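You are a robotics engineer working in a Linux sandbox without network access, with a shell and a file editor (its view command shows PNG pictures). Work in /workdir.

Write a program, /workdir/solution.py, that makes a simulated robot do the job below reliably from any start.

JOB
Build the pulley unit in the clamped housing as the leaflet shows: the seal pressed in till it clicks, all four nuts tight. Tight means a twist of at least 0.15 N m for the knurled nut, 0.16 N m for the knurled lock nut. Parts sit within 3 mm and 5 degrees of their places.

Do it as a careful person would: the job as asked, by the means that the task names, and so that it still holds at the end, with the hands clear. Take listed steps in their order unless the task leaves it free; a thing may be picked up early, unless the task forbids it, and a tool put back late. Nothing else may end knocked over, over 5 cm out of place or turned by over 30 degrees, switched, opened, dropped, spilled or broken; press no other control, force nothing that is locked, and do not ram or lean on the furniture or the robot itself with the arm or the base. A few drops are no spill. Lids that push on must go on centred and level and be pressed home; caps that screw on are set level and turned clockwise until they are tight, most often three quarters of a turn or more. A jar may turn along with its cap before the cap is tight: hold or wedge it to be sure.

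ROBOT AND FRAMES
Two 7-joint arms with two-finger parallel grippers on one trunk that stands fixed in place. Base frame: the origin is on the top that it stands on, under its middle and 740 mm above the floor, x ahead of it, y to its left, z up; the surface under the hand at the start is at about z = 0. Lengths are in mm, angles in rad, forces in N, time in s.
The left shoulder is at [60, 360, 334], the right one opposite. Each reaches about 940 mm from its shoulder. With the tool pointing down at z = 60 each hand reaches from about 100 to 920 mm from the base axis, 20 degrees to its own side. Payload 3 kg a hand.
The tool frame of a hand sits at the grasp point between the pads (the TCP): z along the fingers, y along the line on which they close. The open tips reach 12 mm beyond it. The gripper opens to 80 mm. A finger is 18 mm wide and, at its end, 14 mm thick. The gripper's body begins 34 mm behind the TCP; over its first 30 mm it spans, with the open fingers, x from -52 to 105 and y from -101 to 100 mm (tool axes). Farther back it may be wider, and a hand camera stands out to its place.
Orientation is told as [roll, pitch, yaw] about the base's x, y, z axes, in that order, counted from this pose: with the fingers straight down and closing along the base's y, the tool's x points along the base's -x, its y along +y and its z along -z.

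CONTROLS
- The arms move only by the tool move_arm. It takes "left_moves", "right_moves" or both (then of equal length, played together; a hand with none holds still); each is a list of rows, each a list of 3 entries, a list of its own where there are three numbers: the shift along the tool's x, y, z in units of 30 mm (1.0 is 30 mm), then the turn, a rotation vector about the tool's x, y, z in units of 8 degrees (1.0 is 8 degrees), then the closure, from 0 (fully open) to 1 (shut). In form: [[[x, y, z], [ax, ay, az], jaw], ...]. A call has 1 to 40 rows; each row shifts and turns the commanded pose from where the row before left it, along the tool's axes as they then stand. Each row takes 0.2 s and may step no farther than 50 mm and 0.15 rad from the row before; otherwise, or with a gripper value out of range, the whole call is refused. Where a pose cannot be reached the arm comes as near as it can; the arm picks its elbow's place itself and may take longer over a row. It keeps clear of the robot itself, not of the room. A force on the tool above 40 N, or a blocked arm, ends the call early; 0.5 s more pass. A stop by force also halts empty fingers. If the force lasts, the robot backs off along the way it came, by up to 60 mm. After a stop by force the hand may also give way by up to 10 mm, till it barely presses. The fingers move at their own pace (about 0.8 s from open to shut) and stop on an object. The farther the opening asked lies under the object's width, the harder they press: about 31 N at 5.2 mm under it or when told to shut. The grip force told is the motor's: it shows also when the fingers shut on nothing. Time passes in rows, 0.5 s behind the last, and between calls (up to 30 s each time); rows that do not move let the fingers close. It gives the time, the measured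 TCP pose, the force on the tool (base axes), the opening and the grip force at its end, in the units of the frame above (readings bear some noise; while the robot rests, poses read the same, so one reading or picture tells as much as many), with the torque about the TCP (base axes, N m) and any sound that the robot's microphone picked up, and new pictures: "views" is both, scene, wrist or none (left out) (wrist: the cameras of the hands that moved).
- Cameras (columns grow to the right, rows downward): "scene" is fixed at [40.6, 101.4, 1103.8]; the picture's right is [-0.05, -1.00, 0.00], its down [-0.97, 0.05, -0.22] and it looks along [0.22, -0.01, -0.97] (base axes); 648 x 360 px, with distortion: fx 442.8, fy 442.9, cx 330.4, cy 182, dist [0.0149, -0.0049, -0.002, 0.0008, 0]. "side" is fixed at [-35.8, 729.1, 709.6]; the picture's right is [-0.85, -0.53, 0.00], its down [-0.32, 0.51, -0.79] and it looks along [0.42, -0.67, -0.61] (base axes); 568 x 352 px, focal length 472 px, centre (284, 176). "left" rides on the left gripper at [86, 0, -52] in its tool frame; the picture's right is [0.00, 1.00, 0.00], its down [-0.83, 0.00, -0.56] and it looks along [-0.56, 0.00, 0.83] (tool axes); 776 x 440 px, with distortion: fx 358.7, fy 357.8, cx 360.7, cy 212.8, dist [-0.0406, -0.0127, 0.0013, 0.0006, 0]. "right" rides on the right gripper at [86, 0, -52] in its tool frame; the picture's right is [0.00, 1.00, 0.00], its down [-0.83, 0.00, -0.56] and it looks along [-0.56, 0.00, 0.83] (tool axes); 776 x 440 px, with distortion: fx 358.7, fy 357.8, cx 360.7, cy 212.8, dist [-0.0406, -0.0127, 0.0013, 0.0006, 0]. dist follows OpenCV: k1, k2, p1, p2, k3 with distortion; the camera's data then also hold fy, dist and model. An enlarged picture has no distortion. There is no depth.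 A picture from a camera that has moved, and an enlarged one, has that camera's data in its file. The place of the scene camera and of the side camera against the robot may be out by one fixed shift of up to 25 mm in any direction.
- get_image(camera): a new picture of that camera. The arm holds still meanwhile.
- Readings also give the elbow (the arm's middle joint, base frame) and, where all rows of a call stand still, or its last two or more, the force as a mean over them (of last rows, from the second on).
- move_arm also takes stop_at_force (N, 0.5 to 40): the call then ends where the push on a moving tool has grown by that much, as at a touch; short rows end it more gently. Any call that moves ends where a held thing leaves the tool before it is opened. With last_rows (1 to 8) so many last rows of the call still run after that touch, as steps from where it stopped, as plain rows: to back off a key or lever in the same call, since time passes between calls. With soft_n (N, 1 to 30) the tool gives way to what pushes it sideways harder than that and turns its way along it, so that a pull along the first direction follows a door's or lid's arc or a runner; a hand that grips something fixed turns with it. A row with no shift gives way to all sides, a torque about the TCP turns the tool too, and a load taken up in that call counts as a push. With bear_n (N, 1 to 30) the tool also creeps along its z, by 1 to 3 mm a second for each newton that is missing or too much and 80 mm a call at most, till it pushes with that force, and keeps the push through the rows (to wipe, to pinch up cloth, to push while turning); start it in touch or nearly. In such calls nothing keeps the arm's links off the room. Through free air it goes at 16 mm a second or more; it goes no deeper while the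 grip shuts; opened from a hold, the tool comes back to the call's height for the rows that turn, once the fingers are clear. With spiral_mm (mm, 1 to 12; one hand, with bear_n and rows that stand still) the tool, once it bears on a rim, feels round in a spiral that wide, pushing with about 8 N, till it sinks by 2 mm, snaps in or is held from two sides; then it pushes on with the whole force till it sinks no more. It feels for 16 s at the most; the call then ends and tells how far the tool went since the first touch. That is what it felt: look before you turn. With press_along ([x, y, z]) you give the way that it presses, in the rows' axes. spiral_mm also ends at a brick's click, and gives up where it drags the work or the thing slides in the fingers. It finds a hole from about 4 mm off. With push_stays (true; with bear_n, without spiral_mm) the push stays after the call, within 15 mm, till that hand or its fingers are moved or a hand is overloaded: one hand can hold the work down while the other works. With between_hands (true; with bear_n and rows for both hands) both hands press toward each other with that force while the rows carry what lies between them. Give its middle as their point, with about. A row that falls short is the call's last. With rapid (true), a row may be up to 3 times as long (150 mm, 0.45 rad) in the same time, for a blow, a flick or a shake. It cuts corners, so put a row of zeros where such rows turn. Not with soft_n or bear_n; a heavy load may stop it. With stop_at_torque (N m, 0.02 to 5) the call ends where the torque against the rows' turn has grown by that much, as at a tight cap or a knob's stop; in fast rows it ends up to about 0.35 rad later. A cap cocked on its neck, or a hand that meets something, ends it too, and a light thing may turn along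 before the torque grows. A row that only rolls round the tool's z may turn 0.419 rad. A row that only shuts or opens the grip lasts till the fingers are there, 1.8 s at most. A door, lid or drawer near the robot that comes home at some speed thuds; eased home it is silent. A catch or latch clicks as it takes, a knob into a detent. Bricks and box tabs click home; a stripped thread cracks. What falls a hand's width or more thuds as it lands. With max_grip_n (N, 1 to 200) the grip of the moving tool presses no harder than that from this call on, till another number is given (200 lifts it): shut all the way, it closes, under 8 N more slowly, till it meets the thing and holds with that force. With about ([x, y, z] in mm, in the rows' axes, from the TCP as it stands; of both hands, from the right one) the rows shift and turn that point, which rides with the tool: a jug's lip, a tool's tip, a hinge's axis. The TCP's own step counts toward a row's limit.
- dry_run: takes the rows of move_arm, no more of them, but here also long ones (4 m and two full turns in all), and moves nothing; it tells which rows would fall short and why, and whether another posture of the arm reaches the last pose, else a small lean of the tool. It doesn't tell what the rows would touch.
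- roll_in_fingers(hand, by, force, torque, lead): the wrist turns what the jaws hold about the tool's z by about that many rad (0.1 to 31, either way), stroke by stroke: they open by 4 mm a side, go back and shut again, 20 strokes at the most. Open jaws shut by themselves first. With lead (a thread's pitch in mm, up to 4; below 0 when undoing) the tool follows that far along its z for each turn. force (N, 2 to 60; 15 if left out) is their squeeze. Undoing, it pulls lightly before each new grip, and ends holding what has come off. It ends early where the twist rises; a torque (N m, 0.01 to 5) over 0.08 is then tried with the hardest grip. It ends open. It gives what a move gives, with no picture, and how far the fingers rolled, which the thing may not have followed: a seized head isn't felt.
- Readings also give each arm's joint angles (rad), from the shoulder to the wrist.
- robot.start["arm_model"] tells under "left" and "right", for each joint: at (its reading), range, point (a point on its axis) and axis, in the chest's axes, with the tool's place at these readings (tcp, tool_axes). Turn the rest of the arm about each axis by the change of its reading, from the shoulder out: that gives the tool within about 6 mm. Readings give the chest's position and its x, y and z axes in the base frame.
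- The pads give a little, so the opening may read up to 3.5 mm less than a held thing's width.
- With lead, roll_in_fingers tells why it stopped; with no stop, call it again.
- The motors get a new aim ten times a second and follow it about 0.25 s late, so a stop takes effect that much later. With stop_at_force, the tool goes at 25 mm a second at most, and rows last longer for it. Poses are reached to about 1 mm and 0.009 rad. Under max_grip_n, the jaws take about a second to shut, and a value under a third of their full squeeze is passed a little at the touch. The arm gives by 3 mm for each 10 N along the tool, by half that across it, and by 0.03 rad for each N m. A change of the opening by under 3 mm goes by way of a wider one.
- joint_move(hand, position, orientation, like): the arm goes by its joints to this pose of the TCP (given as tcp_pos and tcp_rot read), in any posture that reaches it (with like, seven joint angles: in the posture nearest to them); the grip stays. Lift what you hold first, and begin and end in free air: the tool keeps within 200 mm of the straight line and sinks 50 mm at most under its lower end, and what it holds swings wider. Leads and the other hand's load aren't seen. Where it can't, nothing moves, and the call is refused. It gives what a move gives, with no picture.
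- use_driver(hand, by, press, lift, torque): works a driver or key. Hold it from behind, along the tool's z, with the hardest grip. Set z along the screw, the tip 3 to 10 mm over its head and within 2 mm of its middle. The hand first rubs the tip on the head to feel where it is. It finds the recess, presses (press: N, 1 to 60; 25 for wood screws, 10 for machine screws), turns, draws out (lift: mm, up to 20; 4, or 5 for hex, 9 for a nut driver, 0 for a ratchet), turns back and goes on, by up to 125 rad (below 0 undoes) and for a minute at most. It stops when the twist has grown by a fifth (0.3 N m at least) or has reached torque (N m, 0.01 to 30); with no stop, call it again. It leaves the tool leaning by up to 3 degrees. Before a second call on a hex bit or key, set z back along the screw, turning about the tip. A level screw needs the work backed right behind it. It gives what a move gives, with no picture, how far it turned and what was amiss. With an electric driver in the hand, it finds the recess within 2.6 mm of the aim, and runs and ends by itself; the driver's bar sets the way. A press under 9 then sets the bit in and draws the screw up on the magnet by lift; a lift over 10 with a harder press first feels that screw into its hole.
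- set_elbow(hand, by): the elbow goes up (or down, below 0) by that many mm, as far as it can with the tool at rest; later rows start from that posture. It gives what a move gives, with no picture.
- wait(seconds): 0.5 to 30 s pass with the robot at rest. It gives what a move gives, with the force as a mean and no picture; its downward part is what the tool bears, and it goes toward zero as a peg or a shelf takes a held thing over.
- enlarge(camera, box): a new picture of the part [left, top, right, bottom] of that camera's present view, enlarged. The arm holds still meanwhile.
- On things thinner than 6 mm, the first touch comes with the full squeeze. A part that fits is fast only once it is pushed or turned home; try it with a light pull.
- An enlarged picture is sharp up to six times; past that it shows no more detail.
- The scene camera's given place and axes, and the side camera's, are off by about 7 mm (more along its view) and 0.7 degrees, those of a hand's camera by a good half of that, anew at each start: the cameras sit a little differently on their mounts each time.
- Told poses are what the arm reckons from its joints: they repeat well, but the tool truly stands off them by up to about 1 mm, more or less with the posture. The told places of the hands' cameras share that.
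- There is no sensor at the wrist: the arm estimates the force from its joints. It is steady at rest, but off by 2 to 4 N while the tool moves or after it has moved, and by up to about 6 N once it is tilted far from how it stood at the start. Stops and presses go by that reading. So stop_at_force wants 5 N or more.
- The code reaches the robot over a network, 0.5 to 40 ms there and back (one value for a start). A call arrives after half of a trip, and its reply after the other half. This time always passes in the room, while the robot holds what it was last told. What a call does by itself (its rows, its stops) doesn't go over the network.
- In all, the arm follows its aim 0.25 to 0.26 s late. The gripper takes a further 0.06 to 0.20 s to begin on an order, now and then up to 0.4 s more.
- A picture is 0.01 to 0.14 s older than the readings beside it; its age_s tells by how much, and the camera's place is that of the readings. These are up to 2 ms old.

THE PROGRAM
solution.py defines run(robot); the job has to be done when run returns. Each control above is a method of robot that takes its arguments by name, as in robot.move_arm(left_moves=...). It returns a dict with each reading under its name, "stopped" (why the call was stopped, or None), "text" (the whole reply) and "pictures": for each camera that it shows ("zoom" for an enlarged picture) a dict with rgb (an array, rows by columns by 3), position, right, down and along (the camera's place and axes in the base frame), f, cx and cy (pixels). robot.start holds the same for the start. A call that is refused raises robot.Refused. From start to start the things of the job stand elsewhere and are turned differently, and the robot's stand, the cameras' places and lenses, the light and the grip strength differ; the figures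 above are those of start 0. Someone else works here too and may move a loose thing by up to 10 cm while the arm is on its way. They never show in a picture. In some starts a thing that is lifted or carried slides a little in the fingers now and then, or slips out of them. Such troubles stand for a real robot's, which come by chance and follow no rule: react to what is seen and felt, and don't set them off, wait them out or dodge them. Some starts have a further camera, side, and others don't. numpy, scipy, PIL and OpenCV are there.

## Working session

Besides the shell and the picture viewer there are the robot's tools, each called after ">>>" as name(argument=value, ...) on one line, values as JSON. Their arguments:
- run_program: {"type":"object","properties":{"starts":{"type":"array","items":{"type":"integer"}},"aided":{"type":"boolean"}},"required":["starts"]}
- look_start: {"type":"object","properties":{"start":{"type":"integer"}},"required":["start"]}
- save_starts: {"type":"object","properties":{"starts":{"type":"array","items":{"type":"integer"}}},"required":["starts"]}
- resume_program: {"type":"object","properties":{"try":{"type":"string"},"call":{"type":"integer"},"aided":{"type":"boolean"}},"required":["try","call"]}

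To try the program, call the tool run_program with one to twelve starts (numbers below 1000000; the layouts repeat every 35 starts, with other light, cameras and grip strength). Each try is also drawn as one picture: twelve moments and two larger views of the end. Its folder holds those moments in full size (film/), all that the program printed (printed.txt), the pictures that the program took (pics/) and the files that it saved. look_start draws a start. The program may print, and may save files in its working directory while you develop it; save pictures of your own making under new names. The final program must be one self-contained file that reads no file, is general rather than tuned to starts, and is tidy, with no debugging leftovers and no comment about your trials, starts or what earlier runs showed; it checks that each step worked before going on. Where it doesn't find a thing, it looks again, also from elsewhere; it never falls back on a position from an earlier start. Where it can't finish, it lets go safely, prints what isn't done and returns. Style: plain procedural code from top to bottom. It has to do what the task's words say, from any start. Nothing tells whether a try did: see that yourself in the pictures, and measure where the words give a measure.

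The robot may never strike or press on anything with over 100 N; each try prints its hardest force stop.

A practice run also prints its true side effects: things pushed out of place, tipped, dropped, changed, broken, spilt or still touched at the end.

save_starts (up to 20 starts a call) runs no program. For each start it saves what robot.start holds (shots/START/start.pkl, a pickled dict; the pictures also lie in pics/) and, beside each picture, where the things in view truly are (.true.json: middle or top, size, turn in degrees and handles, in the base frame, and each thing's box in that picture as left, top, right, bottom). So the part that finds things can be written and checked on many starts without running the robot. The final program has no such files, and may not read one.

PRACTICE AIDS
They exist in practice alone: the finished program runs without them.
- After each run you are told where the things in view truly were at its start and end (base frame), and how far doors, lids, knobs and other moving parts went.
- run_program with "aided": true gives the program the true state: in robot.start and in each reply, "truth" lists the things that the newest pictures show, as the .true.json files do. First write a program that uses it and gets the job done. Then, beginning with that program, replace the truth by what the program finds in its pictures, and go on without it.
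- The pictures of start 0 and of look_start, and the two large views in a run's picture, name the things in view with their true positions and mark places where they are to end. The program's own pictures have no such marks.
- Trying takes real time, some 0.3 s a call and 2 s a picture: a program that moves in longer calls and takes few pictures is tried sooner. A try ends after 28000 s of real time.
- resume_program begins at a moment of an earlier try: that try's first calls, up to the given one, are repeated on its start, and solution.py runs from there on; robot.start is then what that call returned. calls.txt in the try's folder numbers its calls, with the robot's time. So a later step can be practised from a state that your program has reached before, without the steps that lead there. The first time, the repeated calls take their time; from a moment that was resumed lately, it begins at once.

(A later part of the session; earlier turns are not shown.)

```bash
cd /workdir; cat dev/src/30_vision.py dev/src/40_survey.py
```

```text
# ---------------------------------------------------------------- seeing

def camera_axes(raw):
    return np.array([raw['right'], raw['down'], raw['along']], float).T


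def project(pic, points, fix=None):
    """Pixel places of points; fix is the shift (mm) and turn (0.01 rad) of the camera on its mount."""
    fix = rig['fix'][pic['hand']] if fix is None else fix
    q = ((points - pic['at']) @ pic['axes'] - fix[:3]) @ Rotation.from_rotvec(fix[3:] / 100).as_matrix().T
    return q[..., :2] / np.maximum(q[..., 2:], 1) * pic['f'] + pic['centre'] - .5


def enlarged(hand, box):
    raw = act('enlarge', camera=hand, box=[int(round(v)) for v in box])['pictures']['zoom']
    return {'hand': hand, 'at': np.array(raw['position'], float), 'axes': camera_axes(raw), 'f': raw['f'],
            'centre': np.array([raw['cx'], raw['cy']]), 'rgb': raw['rgb'],
            'soft': cv2.GaussianBlur(np.sqrt(raw['rgb'].astype(np.float32) + 4) * 16, (0, 0), .8)}


def shoot(hand, points, margin=8):
    """A picture from the hand's camera, enlarged on some points."""
    mount, (at, R) = rig['mount'][hand], pose(hand)
    uv = project({**mount, 'at': at + R @ mount['at'], 'axes': R @ mount['axes']}, points)
    size, low, high = mount['size'], uv.min(0) - margin, uv.max(0) + margin
    half = size / 2 * np.clip(((high - low) / size).max(), 1 / 6, 1)
    middle = np.clip((low + high) / 2, half, size - half)
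    return enlarged(hand, np.r_[middle - half, middle + half])


def shoot_all(hand):
    """The hand camera's whole view, as four enlarged pictures that overlap."""
    size = np.tile(rig['mount'][hand]['size'], 2)
    return [enlarged(hand, size * [x, y, x + .53, y + .53]) for y in (0, .47) for x in (0, .47)]


def edge_field(pic, corner, size, step, signed):
    """The edges of a level plane seen from above, as complex numbers: toward the light, or twice their direction."""
    cells = np.float32([[0, 0, 0], [0, size[1], 0], [size[0], 0, 0], [*size, 0]])
    warp = cv2.getPerspectiveTransform(np.float32(project(pic, corner + cells * step)), cells[:, [1, 0]].copy())
    image = cv2.warpPerspective(pic['soft'], warp, (int(size[1]), int(size[0])), borderValue=(np.nan,) * 3)
    image = cv2.GaussianBlur(image, (5, 5), .8) / 8
    slopes = [cv2.Sobel(layer, -1, 0, 1) + 1j * cv2.Sobel(layer, -1, 1, 0) for layer in cv2.split(image)]
    edges = sum(slope / 3 if signed else slope * slope for slope in slopes)
    shown = np.isfinite(edges)
    edges = np.where(shown, edges, 0)
    return edges / (abs(edges) + 4), shown


def match(pics, model, centre, reach, step, yaws=(0,), signed=False):
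    """How well a model's edges are seen, for each yaw and each place of a grid round centre; and the grid's corner."""
    n, k = (np.ones(2) * reach / step).astype(int), int(np.linalg.norm(model[:, :2], axis=1).max() / step) + 2
    scores, corner = np.zeros((len(yaws), *(2 * n + 1)), np.float32), centre - np.r_[n, 0] * step
    for z in np.unique(model[:, 2]):
        fields, shown = zip(*(edge_field(pic, corner + [-k * step, -k * step, z], 2 * (n + k) + 1, step, signed)
                              for pic in pics))
        field = sum(fields) / np.maximum(np.float32(sum(shown)), 1)
        for score, yaw in zip(scores, yaws):
            edges, kernel = placed(model[model[:, 2] == z], 0, turn(yaw)), np.zeros((2 * k + 1, 2 * k + 1), complex)
            normals = unit(edges[:, 3:5]) @ [1j, -1]
            np.add.at(kernel, tuple((edges[:, :2] / step + k).round().astype(int).T), normals ** (1 if signed else 2))
            for half in (np.real, np.imag):
                score += cv2.matchTemplate(np.float32(half(field)), np.float32(half(kernel)), cv2.TM_CCORR)
    return scores / len(model), corner


def search(pics, model, centre, reach, step, yaws=(0,), signed=False):
    """The best match: its score, place and yaw."""
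    scores, corner = match(pics, model, centre, reach, step, yaws, signed)
    turned, i, j = np.unravel_index(scores.argmax(), scores.shape)
    return float(scores.max()), corner + np.array([i, j, 0]) * step, yaws[turned]


def colour_likeness(pics, kind, points):
    """How well the colour at some points suits a kind of part, from 0 to 1."""
    likeness = [0]
    for pic in pics:
        u, v = project(pic, points).round().astype(int).T
        if min(u.min(), v.min()) >= 0 and u.max() < pic['rgb'].shape[1] and v.max() < pic['rgb'].shape[0]:
            r, g, b = np.median(pic['rgb'][v, u], 0) + 1.
            off = (np.log([r / g, b / g, g / 100]) - LOOKS[kind][1:]) / [.25, .3, 1]
            likeness.append(np.exp(-.5 * off @ off))
    return max(likeness)


def edge_offsets(pic, uv, normals, reach):
    """How far along its normal each point finds an edge, and with what weight."""
    along, steps = normals[:, ::-1] * [-1, 1], np.arange(-reach - 1, reach + 1.01, .5)
    profile = 0
    for aside in (-2, 0, 2):
        q = (uv[:, None] + normals[:, None] * steps[:, None] + aside * along[:, None]).astype(np.float32)
        profile += cv2.remap(pic['soft'], q[..., 0], q[..., 1], cv2.INTER_LINEAR, borderMode=cv2.BORDER_REPLICATE) / 3
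    slope, steps = np.linalg.norm(profile[:, 2:] - profile[:, :-2], axis=2), steps[2:-2]
    before, peak, after = slope[:, :-2], slope[:, 1:-1], slope[:, 2:]
    worth = (peak >= after) * (peak > before) * np.minimum(peak, 15) * np.exp(-.5 * (steps / (.6 * reach)) ** 2)
    best = np.arange(len(uv)), worth.argmax(1)
    before, peak, after = before[best], peak[best], after[best]
    offsets = steps[best[1]] + .25 * (before - after) / np.minimum(before - 2 * peak + after, -1e-6)
    shown = ((uv > 3) & (uv < np.array(pic['soft'].shape[1::-1]) - 4)).all(1)
    return np.clip(offsets, -reach, reach), (worth[best] > 0) * (peak > 3) * shown * np.minimum(peak / 10, 1)


def fit(pics, shape, start, spread, reaches=(6, 4, 3, 2, 2)):
    """Refines the numbers x until the model shape(x) lies on the pictures' edges; gives x and the share that does."""
    start, spread = np.array(start, float), np.array(spread, float)
    x = start.copy()

    def pixels(x, ahead=0.):
        model, fix = shape(x)
        return np.stack([project(pic, model[:, :3] + ahead * model[:, 3:], fix) for pic in pics])

    for reach in reaches:
        uv = pixels(x)
        normals = unit(pixels(x, .1) - uv + 1e-9)[..., ::-1] * [1, -1]
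        offsets, weights = np.hstack([edge_offsets(pic, *edge, reach) for pic, *edge in zip(pics, uv, normals)])
        slopes = np.stack([((pixels(x + 1e-3 * e) - uv) * normals).sum(-1).ravel() * 1e3 for e in np.eye(len(x))], 1)
        change = np.zeros(len(x))
        for _ in range(8):
            w = weights / (1 + ((slopes @ change - offsets) / (reach / 4)) ** 2) ** 2
            change = np.linalg.solve(slopes.T @ (slopes * w[:, None]) + np.diag(spread ** -2),
                                     slopes.T @ (w * offsets) - (x - start) / spread ** 2)
        x += change
    return x, float(np.mean((weights > 0) & (abs(slopes @ change - offsets) < 1.2)))


# ---------------------------------------------------------------- finding things

def wake(robot):
    rig.update(robot=robot, read=dict(robot.start), width={}, mount={}, fix={}, load={}, axis={})
    world.update(parts=[], left=dict(COUNT), surveys=0, spoilt=[], latched=False)
    for hand in HANDS:
        raw = robot.start['pictures'].get(hand) or act('get_image', camera=hand)['pictures'][hand]
        at, R = pose(hand)
        rig['mount'][hand] = {'hand': hand, 'at': R.T @ (raw['position'] - at), 'axes': R.T @ camera_axes(raw),
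                              'f': raw['f'], 'centre': np.array([raw['cx'], raw['cy']]),
                              'size': np.array(raw['rgb'].shape[1::-1])}
        rig['width'][hand], rig['fix'][hand], rig['load'][hand] = 80, np.zeros(6), None


def overview():
    """Views of the whole table from high above, from somewhat other places each time."""
    views, shift = [], (0, -60, 40)[world['surveys'] % 3]
    world['surveys'] += 1
    for hand in HANDS:
        rig['width'][hand] = 80
        move(hand, raised(hand, stance(hand), 340), np.array([530, 380 * SIDE[hand], 400, 0, .5]))
    for hand in HANDS:
        for x, y in ((530, 130), (345, 130), (345, 380), (530, 380)):
            move(hand, np.array([x + abs(shift) / 3, (y + shift) * SIDE[hand], 400, 0, .6]), rest=2)
            views.append(shoot_all(hand))
    return views


def find_fixtures(views):
    """Finds the housing and the leaflet; tells whether both are seen."""
    pics = sum(views, [])
    housing, world['housing'], _ = search(pics, HOUSING, np.array([330., 0, 0]), (150, 300), 2.5)
    leaflet, *world['leaflet'] = search(pics, LEAFLET, np.array([530., 0, 0]), (160, 320), 4,
                                        np.radians(range(-20, 21)), signed=True)
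    log('fixtures', housing, world['housing'], leaflet, *world['leaflet'])
    return min(housing, leaflet) > .2


def calibrate(hand):
    """Looks at the housing from all round, and so learns how the camera sits and where this arm finds the axis."""
    park(other(hand))
    axis, pics = world['housing'], []
    ahead = bearing_from(hand, axis)
    for yaw, pitch, out, z in ((0, .6, 60, 260), (-1.2, 0, 0, 185), (.4, 0, 0, 185), (1.9, 0, 0, 185), (3.2, 0, 0, 185)):
        travel(hand, np.r_[axis + turn(ahead) @ [out, 0, z], ahead - SIDE[hand] * yaw, pitch])
        pics.append(shoot(hand, HOUSING[:, :3] + axis))
    axis = np.mean([search([pic], HOUSING, axis, 20, 1)[1] for pic in pics], 0)
    x, share = fit(pics, lambda x: (placed(HOUSING, x[6:9], turn(x[9] / 100)), x[:6]), np.r_[np.zeros(6), axis, 0],
                   [3, 3, 3, .5, .5, .5, 3, 3, .5, 1], (24, 20, 16, 12, 8, 6, 4, 3, 2, 2))
    rig['fix'][hand], rig['axis'][hand], world['housing'] = x[:6], x[6:9] * FLAT, x[6:9] * FLAT
    log('cal', hand, x, share)
    return share > .4


def sightings(views, kind, level=0, lying=False):
    """Places on the table or the housing's plate where two views seem to show a part, each with its merit."""
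    if lying:
        model, yaws, step = on_side(kind, (-.9, -.45, .45, .9)), np.radians(range(0, 360, 4)), 2
        face = model * [.6, .6, 1, 1, 1, 1]
    else:
        model, yaws, step = MODEL[kind][MODEL[kind][:, 2] > 12 * (kind == 'cover')], (0,), 1.5
        face = circle(LOOKS[kind][0], SIZE[kind][1])
    best, second, found = -1, -1, []
    for view in views:
        scores, corner = match(view, model, np.array([360., -50, level]), (330, 640), step, yaws)
        scores = np.array([cv2.dilate(score, np.ones((2, 2))) for score in scores])
        best, second = np.maximum(best, scores), np.maximum(second, np.minimum(best, scores))
    scores, turned = (best + second).max(0) / 2, (best + second).argmax(0)
    for i, j in np.argwhere((scores == cv2.dilate(scores, np.ones((11, 11)))) & (scores > .3)):
        at, yaw = corner + np.array([i - .5, j - .5, 0]) * step, yaws[turned[i, j]]
        if gap(at + 9 * UP, []) > 8 and (gap(at, []) < 1 if level else gap(at, []) > SIZE[kind][0] / 2 - 6):
            merit = scores[i, j] * colour_likeness(sum(views, []), kind, placed(face, at, turn(yaw))[:, :3])
            found.append({'kind': kind, 'at': at, 'yaw': yaw, 'lying': lying, 'merit': merit})
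    return [part for part in found if part['merit'] > .3]


def sift(found):
    """As many sightings of each kind as there are parts left; of two that overlap, the better and larger one wins."""
    parts = []
    for part in sorted(found, key=lambda part: -part['merit'] - SIZE[part['kind']][0] / 300):
        kind, (x, y, _) = part['kind'], part['at']
        if ([known['kind'] for known in parts].count(kind) < world['left'][kind]
                and all(np.hypot(u - x, v - y) - r > SIZE[kind][0] / 2 - 6
                        for known in parts for u, v, r, _ in discs(known))):
            parts.append(part)
    return parts


def missing(kind):
    """Whether fewer parts of a kind are plainly seen than are left to fit."""
    plain = [part for part in world['parts'] if part['kind'] == kind and part['merit'] > (.65, .44)[kind == 'shaft']]
    return len(plain) < world['left'][kind]


def find_parts(views):
    """Notes the parts on the table; those that are missing there are sought on the plate and on their sides."""
    found = [part for kind in SIZE if world['left'][kind] for part in sightings(views, kind)]
    world['parts'] = sift(found)
    for kind in filter(missing, SIZE):
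        found += sightings(views, kind, 25) + sightings(views, kind, 35)
        if kind not in ('cover', 'holder'):
            found += sightings(views, kind, lying=True)
    world['parts'] = sift(found)
    for part in world['parts']:
        if part['kind'] == 'cover':
            part['yaw'] = search(sum(views, []), MODEL['cover'], part['at'], 3, 1, np.radians(range(-60, 60, 3)))[2]
        log('part', part['kind'], part['at'], part['yaw'], part['merit'], 'LYING' * part['lying'])
    keep(views)


def survey():
    for _ in range(3):
        views = overview()
        if find_fixtures(views) and all(calibrate(hand) for hand in HANDS) and find_fixtures(views):
            world['housing'] = np.mean(list(rig['axis'].values()), 0)
            return find_parts(views)
    raise Trouble('the housing and the leaflet cannot be made out')


def locate(hand, part):
    """Finds a part's exact place from close above; tells whether it is still there."""
    if part['lying']:
        model, spins = on_side(part['kind'], (-1, 1)), part['yaw'] + np.radians(range(-12, 13))
    else:
        model, spins = MODEL[part['kind']], np.radians(range(-60, 60, 2)) if part['kind'] == 'cover' else (0,)
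    pic = shoot(hand, placed(model, part['at'], turn(part['yaw']))[:, :3], 30)
    score, at, yaw = search([pic], model, part['at'], 12, .4, spins)
    x, share = fit([pic], lambda x: (placed(model, x[:3], turn(x[3] / 100)), None), np.r_[at, 100 * yaw],
                   [1, 1, .5, 2 if len(spins) > 1 else .001])
    log('locate', part['kind'], score, x, share, x[:3] - part['at'])
    draw(pic, placed(model, x[:3], turn(x[3] / 100)), '#loc.jpg')
    dump('loc', pic, hand=hand, part=part)
    part.update(at=np.r_[x[:2], part['at'][2]], yaw=x[3] / 100)
    return score > .33
```

```bash
cd /workdir; cat dev/src/50_grasp.py
```

```text
# ---------------------------------------------------------------- picking up and holding

def opening(part):
    return SIZE[part['kind']][0] + (24 if part['lying'] else 13)


def approach(grip):
    """The stances on the way to a grip: one to look from, one just above the part, and the grip itself."""
    return [backed(lifted(grip, 22), 68), lifted(grip, 22), grip]


def grip_stances(hand, part):
    """The stances that put a hand's pads on a part, and how far beside its middle each of them does."""
    kind, at, pitches = part['kind'], part['at'], np.arange(-4, 13) * .075
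    if part['lying']:
        yaws = wrist_yaws(hand, at, [part['yaw'], part['yaw'] + np.pi])
        at, height = at + turn(part['yaw']) @ [46 * (kind == 'shaft'), 0, 0], max(SIZE[kind][0] / 2, 15)
        pitches, shifts = pitches[pitches < (.7 if kind == 'shaft' else -.1)], [0]
    else:
        yaws, height, shifts = bearing_from(hand, at) + np.arange(*YAW_RANGE[hand], .1), SIZE[kind][2], [0, -5, 5]
    yaw, pitch, shift = (a.ravel() for a in np.meshgrid(yaws, pitches, shifts))
    z = height + 12 * (np.cos(pitch) - 1) + 9 * np.sin(abs(pitch))
    return np.c_[at + np.c_[shift * np.cos(yaw), shift * np.sin(yaw), z], yaw, pitch], shift


def grips(hand, part):
    """The grips on a part for which a hand has room, each with its cost."""
    stances, shifts = grip_stances(hand, part)
    ahead, found = bearing_from(hand, part['at']), []
    reach = np.linalg.norm((part['at'] - SHOULDER[hand]) * FLAT)
    for s, shift in zip(stances, shifts):
        steps = between(approach(s), 23, 1)
        if arm_shape(hand, steps)[1].all():
            room = clearance(hand, steps, opening(part), part).min()
            cost = 40 * abs(s[4]) + 2 * abs(s[3] - ahead) + 2.5 * abs(shift) + max(reach - 400, 0) / 25
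            if room > -4:
                found.append((cost + np.interp(room, [-4, 0, 4, 20], [100, 25, 0, -8]), hand, part, s))
    return found


def resembles(hand, grip, others):
    return any(hand == who and abs(grip - like) @ [.02, .02, 0, 1, 4] < .4 for who, like in others)


def plan_grasp(parts):
    """The easiest grip on one of some parts that the arm can reach, if need be only just, and carry on from."""
    options = sorted((option for part in parts for hand in HANDS for option in grips(hand, part)),
                     key=lambda option: option[0])
    for spare in (4, 0):
        refused = list(world['spoilt'])
        for cost, hand, part, grip in options:
            if not resembles(hand, grip, refused):
                park(other(hand))
                look, above, low = (moved_out(s, -spare) for s in approach(grip))
                over = np.r_[world['housing'] + 200 * UP, bearing_from(hand, world['housing']), grip[4]]
                if reachable(hand, [*route(hand, stance(hand), look), above, low, above, *route(hand, above, over)]):
                    log('grasp', part['kind'], hand, grip, cost, clearance(hand, grip[None], opening(part), part), spare, len(refused))
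                    return hand, part, grip
                refused.append((hand, grip))
    return None


def holds(hand):
    """Whether the fingers are still shut on the part."""
    load = rig['load'][hand]
    return bool(load) and abs(rig['read'][hand + '_width'] - SIZE[load['kind']][0] + 1.5) < 3.5


def let_go(hand):
    load, rig['load'][hand] = rig['load'][hand], None
    if load:
        set_jaws(hand, max(SIZE[load['kind']][0], rig['read'][hand + '_width']) + 8)


def grasp(hand, part, grip):
    """Comes down on a part and shuts the fingers; tells whether they hold it, and backs off if they don't."""
    look, above, _ = approach(grip)
    rig['width'][hand] = opening(part)
    if any(move(hand, goal, pace=5, stop_at_force=10)['stopped'] for goal in (above, grip)):
        world['spoilt'].append((hand, grip))
    else:
        set_jaws(hand, 0)
        at, R = pose(hand)
        rig['load'][hand] = {'kind': part['kind'], 'at': R.T @ (part['at'] - at), 'axes': R.T @ turn(part['yaw']),
                             'home': grip}
        if holds(hand):
            world['parts'] = [known for known in world['parts'] if known is not part]
            return True
        let_go(hand)
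    move(hand, *[above] * int(stance(hand)[2] < above[2]), look, pace=20)
    return False


def pick(hand, part, grip):
    """Takes a close look at a standing part, grips it and lifts it off the table; tells whether it is held."""
    rig['width'][hand], expected = 80, part['at']
    if not travel(hand, approach(grip)[0]) or not locate(hand, part):
        return False
    grip[:3] += part['at'] - expected
    if grasp(hand, part, grip):
        move(hand, approach(grip)[1], pace=10)
        return True
    return False


def put_back(hand):
    """Sets the held part down on the table, if it is still in the fingers."""
    if holds(hand):
        home = rig['load'][hand]['home']
        travel(hand, lifted(home, 30))
        move(hand, home, pace=3, stop_at_force=8)
        let_go(hand)
        move(hand, *approach(home)[1::-1], pace=20)
    let_go(hand)


def set_aside(hand, height, pitch):
    """Sets the held part down on the emptiest spot in front of the hand's shoulder."""
    spots = np.array([[x, y * SIDE[hand], 0.] for x in range(360, 461, 20) for y in range(140, 381, 20)])
    spot = spots[gap(spots, world['parts']).argmax()]
    rig['load'][hand]['home'] = np.r_[spot + height * UP, bearing_from(hand, spot), pitch]
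    put_back(hand)


def stand_up(hand, part):
    """Sets a part upright that lies on its side: a ring by tipping the hand, the shaft by letting it swing down."""
    ahead, rig['width'][hand] = bearing_from(hand, part['at']), 80
    travel(hand, raised(hand, np.r_[part['at'] + turn(ahead) @ [42, 0, 150], ahead, .6], 0))
    plan = locate(hand, part) and plan_grasp([part])
    if not (plan and travel(plan[0], approach(plan[2])[0]) and grasp(*plan)):
        return
    hand, _, grip = plan
    if part['kind'] == 'shaft':
        move(hand, lifted(grip, 135), pace=6, rest=4, max_grip_n=9)
        play(hand, [row(hand)] * 3, max_grip_n=200)
        rig['load'][hand]['at'] = pose(hand)[1].T @ (-119 * UP)
        set_aside(hand, 110, grip[4] - .14 * np.cos(grip[3] - part['yaw']))
    else:
        move(hand, lifted(grip, 40), pace=10)
        set_aside(hand, 16, grip[4] + 1.05)


def fetch(kind):
    """Picks up a part of a kind, looking over the table again where that fails; gives the hand that holds it."""
    for _ in range(6):
        plan = plan_grasp([part for part in world['parts'] if part['kind'] == kind])
        if plan and plan[1]['lying']:
            stand_up(*plan[:2])
        elif plan and pick(*plan):
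            return plan[0]
        find_parts(overview())
    raise Trouble(f'the {kind} cannot be found or picked up')


def inspect_load(hand):
    """Measures how the part sits between the fingers; tells whether it is seen there."""
    load, (at, R) = rig['load'][hand], pose(hand)
    model = MODEL[load['kind']]
    pic = shoot(hand, placed(model, at + R @ load['at'], R @ load['axes'])[:, :3], 45)
    dump('hand', pic, hand=hand)
    pivot = min(SIZE[load['kind']][1:]) * UP

    def seat(x):
        """The part's place and axes in the tool's frame after a shift, a lean and a spin."""
        axes = turn(0, x[3] / 100) @ load['axes'] @ turn(x[4] / 100)
        return load['at'] + (load['axes'] - axes) @ pivot + x[:3], axes

    guesses, tilt = [], np.arctan2(load['axes'][0, 2], -load['axes'][2, 2])
    for lean in np.arange(min(tilt, 0) - .2, max(tilt, 0) + .21, .02 if load['kind'] == 'shaft' else .05):
        origin, axes = seat([0, 0, 0, 100 * lean, 0])
        seen = {**pic, 'at': (R.T @ (pic['at'] - at) - origin) @ axes, 'axes': axes.T @ R.T @ pic['axes']}
        for z in np.arange(-12, 3.1, 1.5):
            score, shift, _ = search([seen], model, z * UP, 6, .3)
            guesses.append((score - .012 * np.linalg.norm(shift) - .3 * abs(lean), score, [*axes @ shift, 100 * lean, 0]))
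    _, score, guess = max(guesses)
    x, share = fit([pic], lambda x: (placed(placed(model, *seat(x)), at, R), None), guess,
                   [1, 1, 1, 3, 2 if load['kind'] == 'cover' else .001], (10, 8, 6, 4, 3, 2, 2))
    log('in hand', load['kind'], score, x, share, 'y', seat(x)[0][1])
    draw(pic, placed(placed(model, *seat(x)), at, R), '#hand.jpg')
    if score > .33:
        load['at'], load['axes'] = seat(x)
    return score > .33 or load['kind'] == 'shaft'


def holding_stance(hand, place, yaw):
    """The stance near a yaw in which the held part stands upright on a place, a cover's holes toward the studs."""
    load = rig['load'][hand]
    s = np.array([0, 0, 0, yaw, np.arctan2(load['axes'][0, 2], -load['axes'][2, 2])])
    if load['kind'] == 'cover':
        ear = tool_axes(s) @ load['axes'][:, 0]
        s[3] -= nearest(np.arctan2(ear[1], ear[0]), 0, 2 * np.pi / 3)
    s[:3] = place - tool_axes(s) @ load['at']
    return s
```

```bash
cd /workdir; cat dev/src/60_build.py; cat dev/dbg.py; cat dev/mk.sh
```

```text
# ---------------------------------------------------------------- building

def carry(hand, place, heights):
    """Brings the held part over a place, turned so that it can go down through some heights; tells whether it is there."""
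    ahead, yaws = bearing_from(hand, place), np.arange(*YAW_RANGE[hand], .2)
    ends = np.array([holding_stance(hand, place + heights[-1] * UP, ahead + yaw) for yaw in yaws])
    costs = abs(ends[:, 3] - ahead) - np.minimum(clearance(hand, ends), 10)
    for end in ends[costs.argsort()[:10]]:
        top = lifted(end, heights[0] - heights[-1])
        if reachable(hand, route(hand, stance(hand), top) + [end]):
            log('carry', end, clearance(hand, end[None]))
            return travel(hand, top) and holds(hand) and inspect_load(hand)
    return False


def lower(hand, place, heights):
    """Lowers the held part's underside through some heights, feeling round where it catches; backs out if it is stuck."""
    top = stance(hand)
    for z in heights:
        goal = holding_stance(hand, place + z * UP, top[3])
        caught = move(hand, goal, pace=5, twist=.03, stop_at_force=10)['stopped']
        if caught and holds(hand) and stance(hand)[2] > goal[2] + 2.5:
            play(hand, [row(hand)] * 2, bear_n=8, spiral_mm=4, press_along=downward(hand))
            if stance(hand)[2] > goal[2] + 2.5:
                move(hand, np.r_[stance(hand)[:2], goal[2:]], pace=3, stop_at_force=7)
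        if not holds(hand):
            let_go(hand)
        if not holds(hand) or stance(hand)[2] > goal[2] + 4:
            move(hand, np.r_[stance(hand)[:2], top[2], goal[3:]], pace=10)
            return False
    return True


def turn_home(hand):
    """Lowers the shaft on to its socket and turns it under a light push, so that its square foot drops in."""
    axis, yaw = rig['axis'][hand], stance(hand)[3]
    move(hand, holding_stance(hand, axis + 9 * UP, yaw), pace=1.5, stop_at_force=7)
    at, R = pose(hand)
    foot = axis + (at + R @ rig['load'][hand]['at']) * UP
    move(hand, *[holding_stance(hand, foot, yaw - SIDE[hand] * by) for by in np.arange(1, 18) / 10], twist=.051,
         bear_n=6, press_along=downward(hand))


def withdraw(hand):
    move(hand, lifted(stance(hand), max(195 - stance(hand)[2], 0)), pace=25)


def height_seen(hand, kind, spot, seat):
    """Looks down on a spot of the housing from two sides; gives the height of a part's underside there, or None."""
    place, model, pics = rig['axis'][hand] + spot, MODEL[kind][MODEL[kind][:, 2] > SIZE[kind][1] - 30], []
    heights = np.arange(seat - 8, seat + 20 if kind in ('shaft', 'nut', 'lock nut') else 135)
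    rig['width'][hand], yaws = 80, bearing_from(hand, place) + SIDE[hand] * np.array([.5, -1.6])
    for yaw in sorted(yaws, key=lambda yaw: abs(yaw - stance(hand)[3])):
        travel(hand, raised(hand, np.r_[place + turn(yaw) @ [30, 0, 200], yaw, 0], 0))
        pics.append(shoot(hand, np.vstack([model[:, :3] + place + z * UP for z in heights[[0, -1]]])))
        dump('seat', pics[-1], hand=hand, kind=kind, spot=spot, seat=seat)
    score, z = max((search(pics, model, place + z * UP, 1.5, .25)[0], z) for z in heights)
    log('height', kind, z - seat, score)
    return z if score > .3 else None


def take_off(kind, place):
    """Takes a part off the housing again and sets it aside on the table."""
    plan = plan_grasp([{'kind': kind, 'at': place, 'yaw': 0, 'lying': False}])
    if not (plan and travel(plan[0], approach(plan[2])[0]) and grasp(*plan)):
        raise Trouble(f'the {kind} cannot be gripped to take it off again')
    hand, _, grip = plan
    if move(hand, lifted(grip, 175 - place[2]), pace=5, stop_at_force=20)['stopped']:
        let_go(hand)
        withdraw(hand)
    else:
        set_aside(hand, grip[2] - place[2] - 2, grip[4])


def install(kind, heights, seat, spot=0):
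    """Lowers a part through some heights over a spot of the housing and sees that it rests on its seat; gives the hand."""
    for _ in range(5):
        hand = fetch(kind)
        place = rig['axis'][hand] + spot
        if holds(hand) and carry(hand, place, heights) and lower(hand, place, heights):
            if kind == 'shaft':
                turn_home(hand)
            let_go(hand)
            withdraw(hand)
        else:
            log('lost or askew', kind)
            put_back(hand)
            find_parts(overview())
            if not missing(kind):
                continue
            park(other(hand))
        height = height_seen(hand, kind, spot, seat)
        if height is not None and height < seat + (5 if kind in ('shaft', 'nut') else 9):
            world['left'][kind] -= 1
            world['parts'] = sift(world['parts'])
            return hand
        log('lost: not on its seat', kind)
        if height is not None:
            take_off(kind, place + height * UP)
        find_parts(overview())
    raise Trouble(f'the {kind} cannot be brought to its seat')


def strokes(hand, kind, place, middle, tops, squeeze, sweep):
    """Comes down over a nut and turns it, three strokes at each of the heights; gives the last stance."""
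    width = SIZE[kind][0]
    starts = [np.r_[place + z * UP, middle + sweep / 2, 0] for z in tops]
    rig['width'][hand] = width + 7
    park(other(hand))
    if not travel(hand, lifted(starts[0], 195 - tops[0])) or any(
            move(hand, goal, pace=5, stop_at_force=10)['stopped'] for goal in (lifted(starts[0], 20), starts[0])):
        withdraw(hand)
        raise Trouble(f'the fingers cannot get round the {kind}')
    for start in starts:
        rows = rows_through(hand, [start], 10, .13)
        for _ in range(3):
            rows += [row(hand, width=width - squeeze), row(hand)] + [row(hand, sweep / 4)] * 4 + [row(hand)]
            rows += [row(hand, width=width + 7)] + [row(hand, -sweep / 4)] * 4 + [row(hand)]
        play(hand, rows)
    return starts[-1]


def tighten(hand, kind, spot, middle, seat):
    """Spins a nut nearly down by strokes about a middle yaw, then turns it on till the wrist feels it tight."""
    small = kind == 'nut'
    tops = seat + (np.linspace(20, 16.5, 9) if small else np.linspace(21.5, 15.5, 8))
    last = strokes(hand, kind, rig['axis'][hand] + spot, middle, tops, 6 if small else 3, 1.45)
    set_jaws(hand, 0)
    torque = np.clip(rig['read'][hand + '_grasp_force'] * SIZE[kind][0] / 2300, .19, .25)
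    set_jaws(hand, SIZE[kind][0] + 7)
    for _ in range(20):
        move(hand, last, pace=5)
        reply = act('roll_in_fingers', hand=hand, by=1 if small else 2, force=60, torque=float(torque), lead=1)
        if 'torque asked for' in reply['text']:
            break
    withdraw(hand)
    height = height_seen(hand, kind, spot, seat)
    if 'torque asked for' not in reply['text'] or height is None or height > seat + 4:
        raise Trouble(f'the {kind} is not screwed down tight')


def fit_nut(angle, stud):
    """Sets a nut on its stud and tightens it with a hand that can face the shaft from there."""
    hand = install('nut', (175, 116, 101.5), 101.5, stud)
    place = world['housing'] + stud
    hand = next(hand for hand in (hand, *HANDS) if wrist_yaws(hand, place, [angle], .8))
    tighten(hand, 'nut', stud, wrist_yaws(hand, place, [angle], .8)[0], 95)


def press_seal(hand):
    """Presses the seal with a fingertip on either side of the shaft till it clicks."""
    axis, rig['width'][hand] = rig['axis'][hand], 35
    park(other(hand))
    for aside, force in ((0, 20), (-1, 28), (-.5, 35)):
        s = np.array([0, 0, 0, bearing_from(hand, axis) + SIDE[hand] * aside, .78])
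        s[:3] = axis - tool_axes(s) @ [-9, 0, 12]
        travel(hand, lifted(s, 190))
        move(hand, lifted(s, 150), pace=15)
        move(hand, lifted(s, 120), pace=5, stop_at_force=10)
        move(hand, lifted(s, 103), pace=1.5, stop_at_force=force)
        withdraw(hand)
        if world['latched']:
            return
    raise Trouble('the seal does not click home')


def close_up(hand):
    """Presses the seal home and fits what lies over it, taking that off again if the seal is heard to spring out."""
    for _ in range(3):
        press_seal(hand)
        for kind, release, seat in (('sleeve', 113, 82.5), ('pulley', 119.5, 118.5), ('lock nut', 148, 147.5)):
            if world['left'][kind] and world['latched']:
                hand = install(kind, (175, 163, release), seat)
        axis = rig['axis'][hand]
        if world['latched']:
            tighten(hand, 'lock nut', 0, bearing_from(hand, axis), 138.5)
            experiment(hand)
            if world['latched']:
                return
            strokes(hand, 'lock nut', axis, bearing_from(hand, axis), np.linspace(154, 162, 10), 6, -1.45)
            withdraw(hand)
        for kind, height in (('lock nut', 147.5), ('pulley', 118.5)):
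            if not world['left'][kind]:
                world['left'][kind] = 1
                take_off(kind, axis + height * UP)
                find_parts(overview())
    raise Trouble('the seal does not stay home')


def run(robot):
    wake(robot)
    try:
        survey()
        install('shaft', (130, 32), 12)
        for kind, release, seat in (('bearing', 110, 36.5), ('spacer', 109, 51.5), ('bearing', 110, 67.5),
                                    ('cover', 100, 83)):
            install(kind, (175, 163, release), seat)
        for angle, stud in zip(STUD_ANGLES, STUDS):
            fit_nut(angle, stud)
        close_up(install('seal', (175, 163, 111.5), 102))
        print('The pulley unit is built.')
    except (Trouble, robot.Refused) as trouble:
        unfitted = [kind for kind in SIZE if world['left'][kind] and kind != 'holder']
        print(f'Not done: {trouble}. Parts not fitted: {", ".join(unfitted) or "none"}.')
    if 'leaflet' in world:
        for hand in HANDS:
            put_back(hand)
            park(hand)


import pickle,builtins
_log=open('log.txt','w')
def log(*a):
    print(*[np.round(v,2).tolist() if isinstance(v,(np.ndarray,float,np.floating)) else v for v in a],file=_log,flush=True)
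_act=act
_n=[0]
def act(control,**k):
    r=_act(control,**k);_n[0]+=1
    if control not in('enlarge','get_image'):
        h=k.get('hand') or ('left' if 'left_moves' in k else 'right');d=rig['read']
        extra=[l for l in r.get('text','').split('\n') if not l.startswith(('left_','right_','chest','t:','stops so','left joints','right joints'))]
        log(f"    #{_n[0]} {d['t']:.0f} {control[:4]} {h[0]} {stance(h).round(2).tolist()} F{d[h+'_ft_force']} w{d[h+'_width']}/{d[h+'_grasp_force']}",*extra)
    else: log(f'    #{_n[0]} pic')
    return r
def draw(pic,E,name,fix=None,k=1):
    im=cv2.resize(pic['rgb'][:,:,::-1],None,fx=k,fy=k,interpolation=cv2.INTER_CUBIC)
    for u,v in project(pic,E[:,:3],fix):
        if abs(u)+abs(v)<1e4: cv2.circle(im,(int(((u+.5)*k-.5)*16),int(((v+.5)*k-.5)*16)),14,(0,255,0),-1,cv2.LINE_AA,4)
    if name: cv2.imwrite(name.replace('#',f'{_n[0]:04d}_'),im)
    return im
def slim(pics): return [{k:(cv2.imencode('.png',v)[1] if k=='rgb' else v) for k,v in p.items() if k!='soft'} for p in pics]
def keep(views): pickle.dump(dict(pics=slim(sum(views,[])),fix=rig['fix'],axis=rig['axis'],world=world,mount=rig['mount']),open('survey.pkl' if world['surveys']==1 else f'survey{world["surveys"]}.pkl','wb'))
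def experiment(hand): pass
def dump(tag,pic,**k): pickle.dump(dict(pic=slim([pic])[0],rig={a:rig[a] for a in('fix','axis','mount','load')},read={a:b for a,b in rig['read'].items() if a!='pictures'},**k),open(f'{_n[0]:04d}_{tag}.pkl','wb'))
#!/bin/bash
cat /workdir/dev/src/*.py /workdir/dev/dbg.py - > /workdir/solution.py
```

```bash
cd /workdir; cp -r dev/src dev/src_v3; ls runs | tail -20; cat dev/seg.sh; for s in 116 127 118 117 138; do echo == $s; grep -n -A9 -m1 "^carry" runs/027_start$s/log.txt | cut -c1-220; done
```

```text
024_start83
024_start88
024_start89
024_start90
024_start92
024_start94
025_start12
026_start90
027_start107
027_start109
027_start110
027_start116
027_start117
027_start118
027_start123
027_start124
027_start127
027_start132
027_start138
027_start139
#!/bin/bash
# seg.sh run from to [width] : log between two call numbers, without pictures and the survey's moves
awk -v a=$2 -v b=$3 '{ if (match($0,/^    #[0-9]+/)) n=substr($0,6,RLENGTH-5)+0; if(n>=a&&n<=b) print }' runs/$1/log.txt | grep -vE '^    #[0-9]+ pic$|, 0\.[56]\] F.*w(80|79)' | sed -E 's/, /,/g; s/^ +//; s/ move / /; s/stopped in row ([0-9]+) \((left|right) hand\)/STOP\1/; s/; the commanded pose.*//; s/the force on the tool changed by as much as was asked/force/; s/([0-9])\.0\b/\1/g; s/the (left|right) tool went since the first touch/went/' | cut -c1-${4:-150}
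== 116
91:carry [264.05, -74.64, 152.3, -1.23, 0.76] [24.07]
92-    #72 109 move l [263.1, -74.5, 251.0, -1.23, 0.75] F[-0.3, 2.3, -5.4] w24.6/41.3
93-    #73 pic
94-in hand shaft 0.45 [0.38, -0.23, 0.27, 0.82, 0.0] 0.53 y -0.18
95-    #74 116 move l [264.0, -74.9, 250.7, -1.23, 0.75] F[-1.3, 1.9, -6.3] w24.6/41.5
96-    #75 120 move l [264.9, -75.0, 151.6, -1.23, 0.74] F[-0.6, 2.9, -5.6] w24.6/41.3
97-    #76 123 move l [265.0, -75.3, 139.7, -1.23, 0.75] F[-0.9, 0.5, -3.8] w24.6/40.7 stopped in row 11 (left hand): the force on the tool changed by as much as was asked; the commanded pose now lies on the row's line, 
98-    #77 131 move l [264.3, -75.3, 136.4, -2.92, 0.75] F[2.8, -1.8, -1.1] w24.6/41.1
99-    #78 132 move l [264.3, -75.2, 136.3, -2.92, 0.75] F[0.6, -0.1, -0.1] w32.8/0.1
100-    #79 134 move l [264.6, -75.4, 193.4, -2.93, 0.74] F[0.7, 0.9, 0.1] w32.8/0.2
== 127
91:carry [265.85, 24.43, 150.2, -1.12, 0.01] [25.34]
92-    #72 122 move l [266.0, 24.4, 249.0, -1.12, 0.0] F[0.1, 0.0, -5.0] w24.8/30.5
93-    #73 pic
94-in hand shaft 0.26 [-0.33, 0.44, 2.83, -1.43, -0.0] 0.37 y -0.05
95-    #74 125 move l [266.1, 24.4, 248.0, -1.12, 0.01] F[-0.3, 0.5, -4.7] w24.8/29.7
96-    #75 130 move l [265.7, 25.0, 150.0, -1.12, 0.0] F[-0.4, 0.7, -3.7] w24.8/29.7
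97-    #76 132 move l [266.1, 24.1, 137.3, -1.12, 0.01] F[0.0, 0.4, -3.2] w24.8/29.9 stopped in row 11 (left hand): the force on the tool changed by as much as was asked; the commanded pose now lies on the row's line, as
98-    #77 140 move l [265.5, 25.1, 132.5, -2.81, 0.01] F[-0.2, 0.0, 0.6] w24.8/29.6
99-    #78 142 move l [265.3, 25.3, 132.5, -2.81, 0.01] F[-2.5, 1.6, 1.0] w32.7/0.0
100-    #79 143 move l [265.3, 25.1, 194.0, -2.82, 0.0] F[-1.0, 0.0, -1.4] w32.7/0.0
== 118
90:carry [315.06, -125.89, 150.8, 0.84, 0.0] [25.91]
91-    #71 116 move r [315.2, -126.7, 248.3, 0.84, 0.0] F[-0.9, 3.2, -6.3] w24.6/30.0
92-    #72 pic
93-in hand shaft 0.32 [-2.28, -0.11, 2.96, -4.05, 0.0] 0.51 y -0.56
94-    #73 119 move r [314.9, -125.9, 248.2, 0.84, 0.0] F[-1.9, 1.4, -6.3] w24.6/29.1
95-    #74 124 move r [315.2, -125.8, 150.6, 0.84, 0.0] F[-1.8, 0.7, -6.3] w24.6/28.5
96-    #75 127 move r [315.2, -126.0, 139.2, 0.84, -0.0] F[-1.4, 0.7, -5.3] w24.6/28.8 stopped in row 12 (right hand): the force on the tool changed by as much as was asked; the commanded pose now lies on the row's line,
97-    #76 134 move r [315.0, -125.4, 132.4, 2.53, 0.0] F[-1.8, 2.0, -1.4] w24.9/29.1
98-    #77 136 move r [315.0, -125.5, 132.5, 2.53, 0.0] F[-1.6, 2.1, -1.2] w32.8/0.1
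99-    #78 137 move r [314.6, -125.9, 193.0, 2.54, 0.0] F[-0.6, 0.5, -2.4] w32.8/0.2
== 117
162:carry [313.54, 23.98, 149.9, -1.02, 0.01] [25.0]
163-    #127 192 move l [314.3, 22.9, 247.3, -1.02, 0.01] F[-1.3, 0.0, -4.7] w24.7/29.0
164-    #128 pic
165-in hand shaft 0.35 [3.75, -1.14, 7.22, -3.23, -0.0] 0.42 y -0.18
166-    #129 195 move l [316.3, 22.1, 254.4, -1.02, 0.03] F[-0.2, 0.9, -6.3] w24.7/29.1
167-    #130 200 move l [316.7, 22.0, 156.7, -1.02, 0.03] F[0.0, 0.5, -3.6] w24.7/28.5
168-    #131 203 move l [317.2, 20.8, 136.0, -1.02, 0.05] F[-2.1, 0.8, 1.4] w24.7/28.7
169-    #132 211 move l [311.0, 22.6, 132.3, -2.71, 0.04] F[-0.3, -0.5, 0.4] w24.7/28.6
170-    #133 213 move l [310.9, 22.8, 132.3, -2.7, 0.04] F[-0.7, -0.5, 1.2] w32.6/0.1
171-    #134 214 move l [310.4, 22.7, 193.2, -2.71, 0.04] F[-1.3, -0.5, -1.8] w32.6/0.0
== 138
91:carry [314.32, -26.53, 150.2, -1.09, 0.0] [25.29]
92-    #72 118 move l [313.8, -26.8, 247.9, -1.09, 0.0] F[2.6, -0.3, -7.3] w24.6/25.7
93-    #73 pic
94-in hand shaft 0.35 [-3.4, -0.34, 2.72, -1.61, -0.0] 0.51 y 0.54
95-    #74 122 move l [313.0, -23.2, 250.6, -1.09, 0.01] F[1.3, -0.6, -6.9] w24.6/26.2
96-    #75 126 move l [313.5, -22.9, 152.8, -1.09, 0.02] F[1.5, 0.0, -4.9] w24.6/25.9
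97-    #76 129 move l [313.3, -22.9, 142.1, -1.09, 0.02] F[-0.5, 1.7, -4.9] w24.6/25.9 stopped in row 11 (left hand): the force on the tool changed by as much as was asked; the commanded pose now lies on the row's line, 
98-    #77 137 move l [319.3, -25.6, 141.9, -2.79, 0.02] F[-0.6, 0.7, 0.0] w24.6/26.2
99-    #78 138 move l [319.3, -25.5, 142.0, -2.79, 0.02] F[-0.4, 0.3, 0.2] w32.6/0.1
100-    #79 140 move l [318.6, -26.1, 192.7, -2.79, 0.02] F[-0.4, -0.9, -1.5] w32.6/0.1
```

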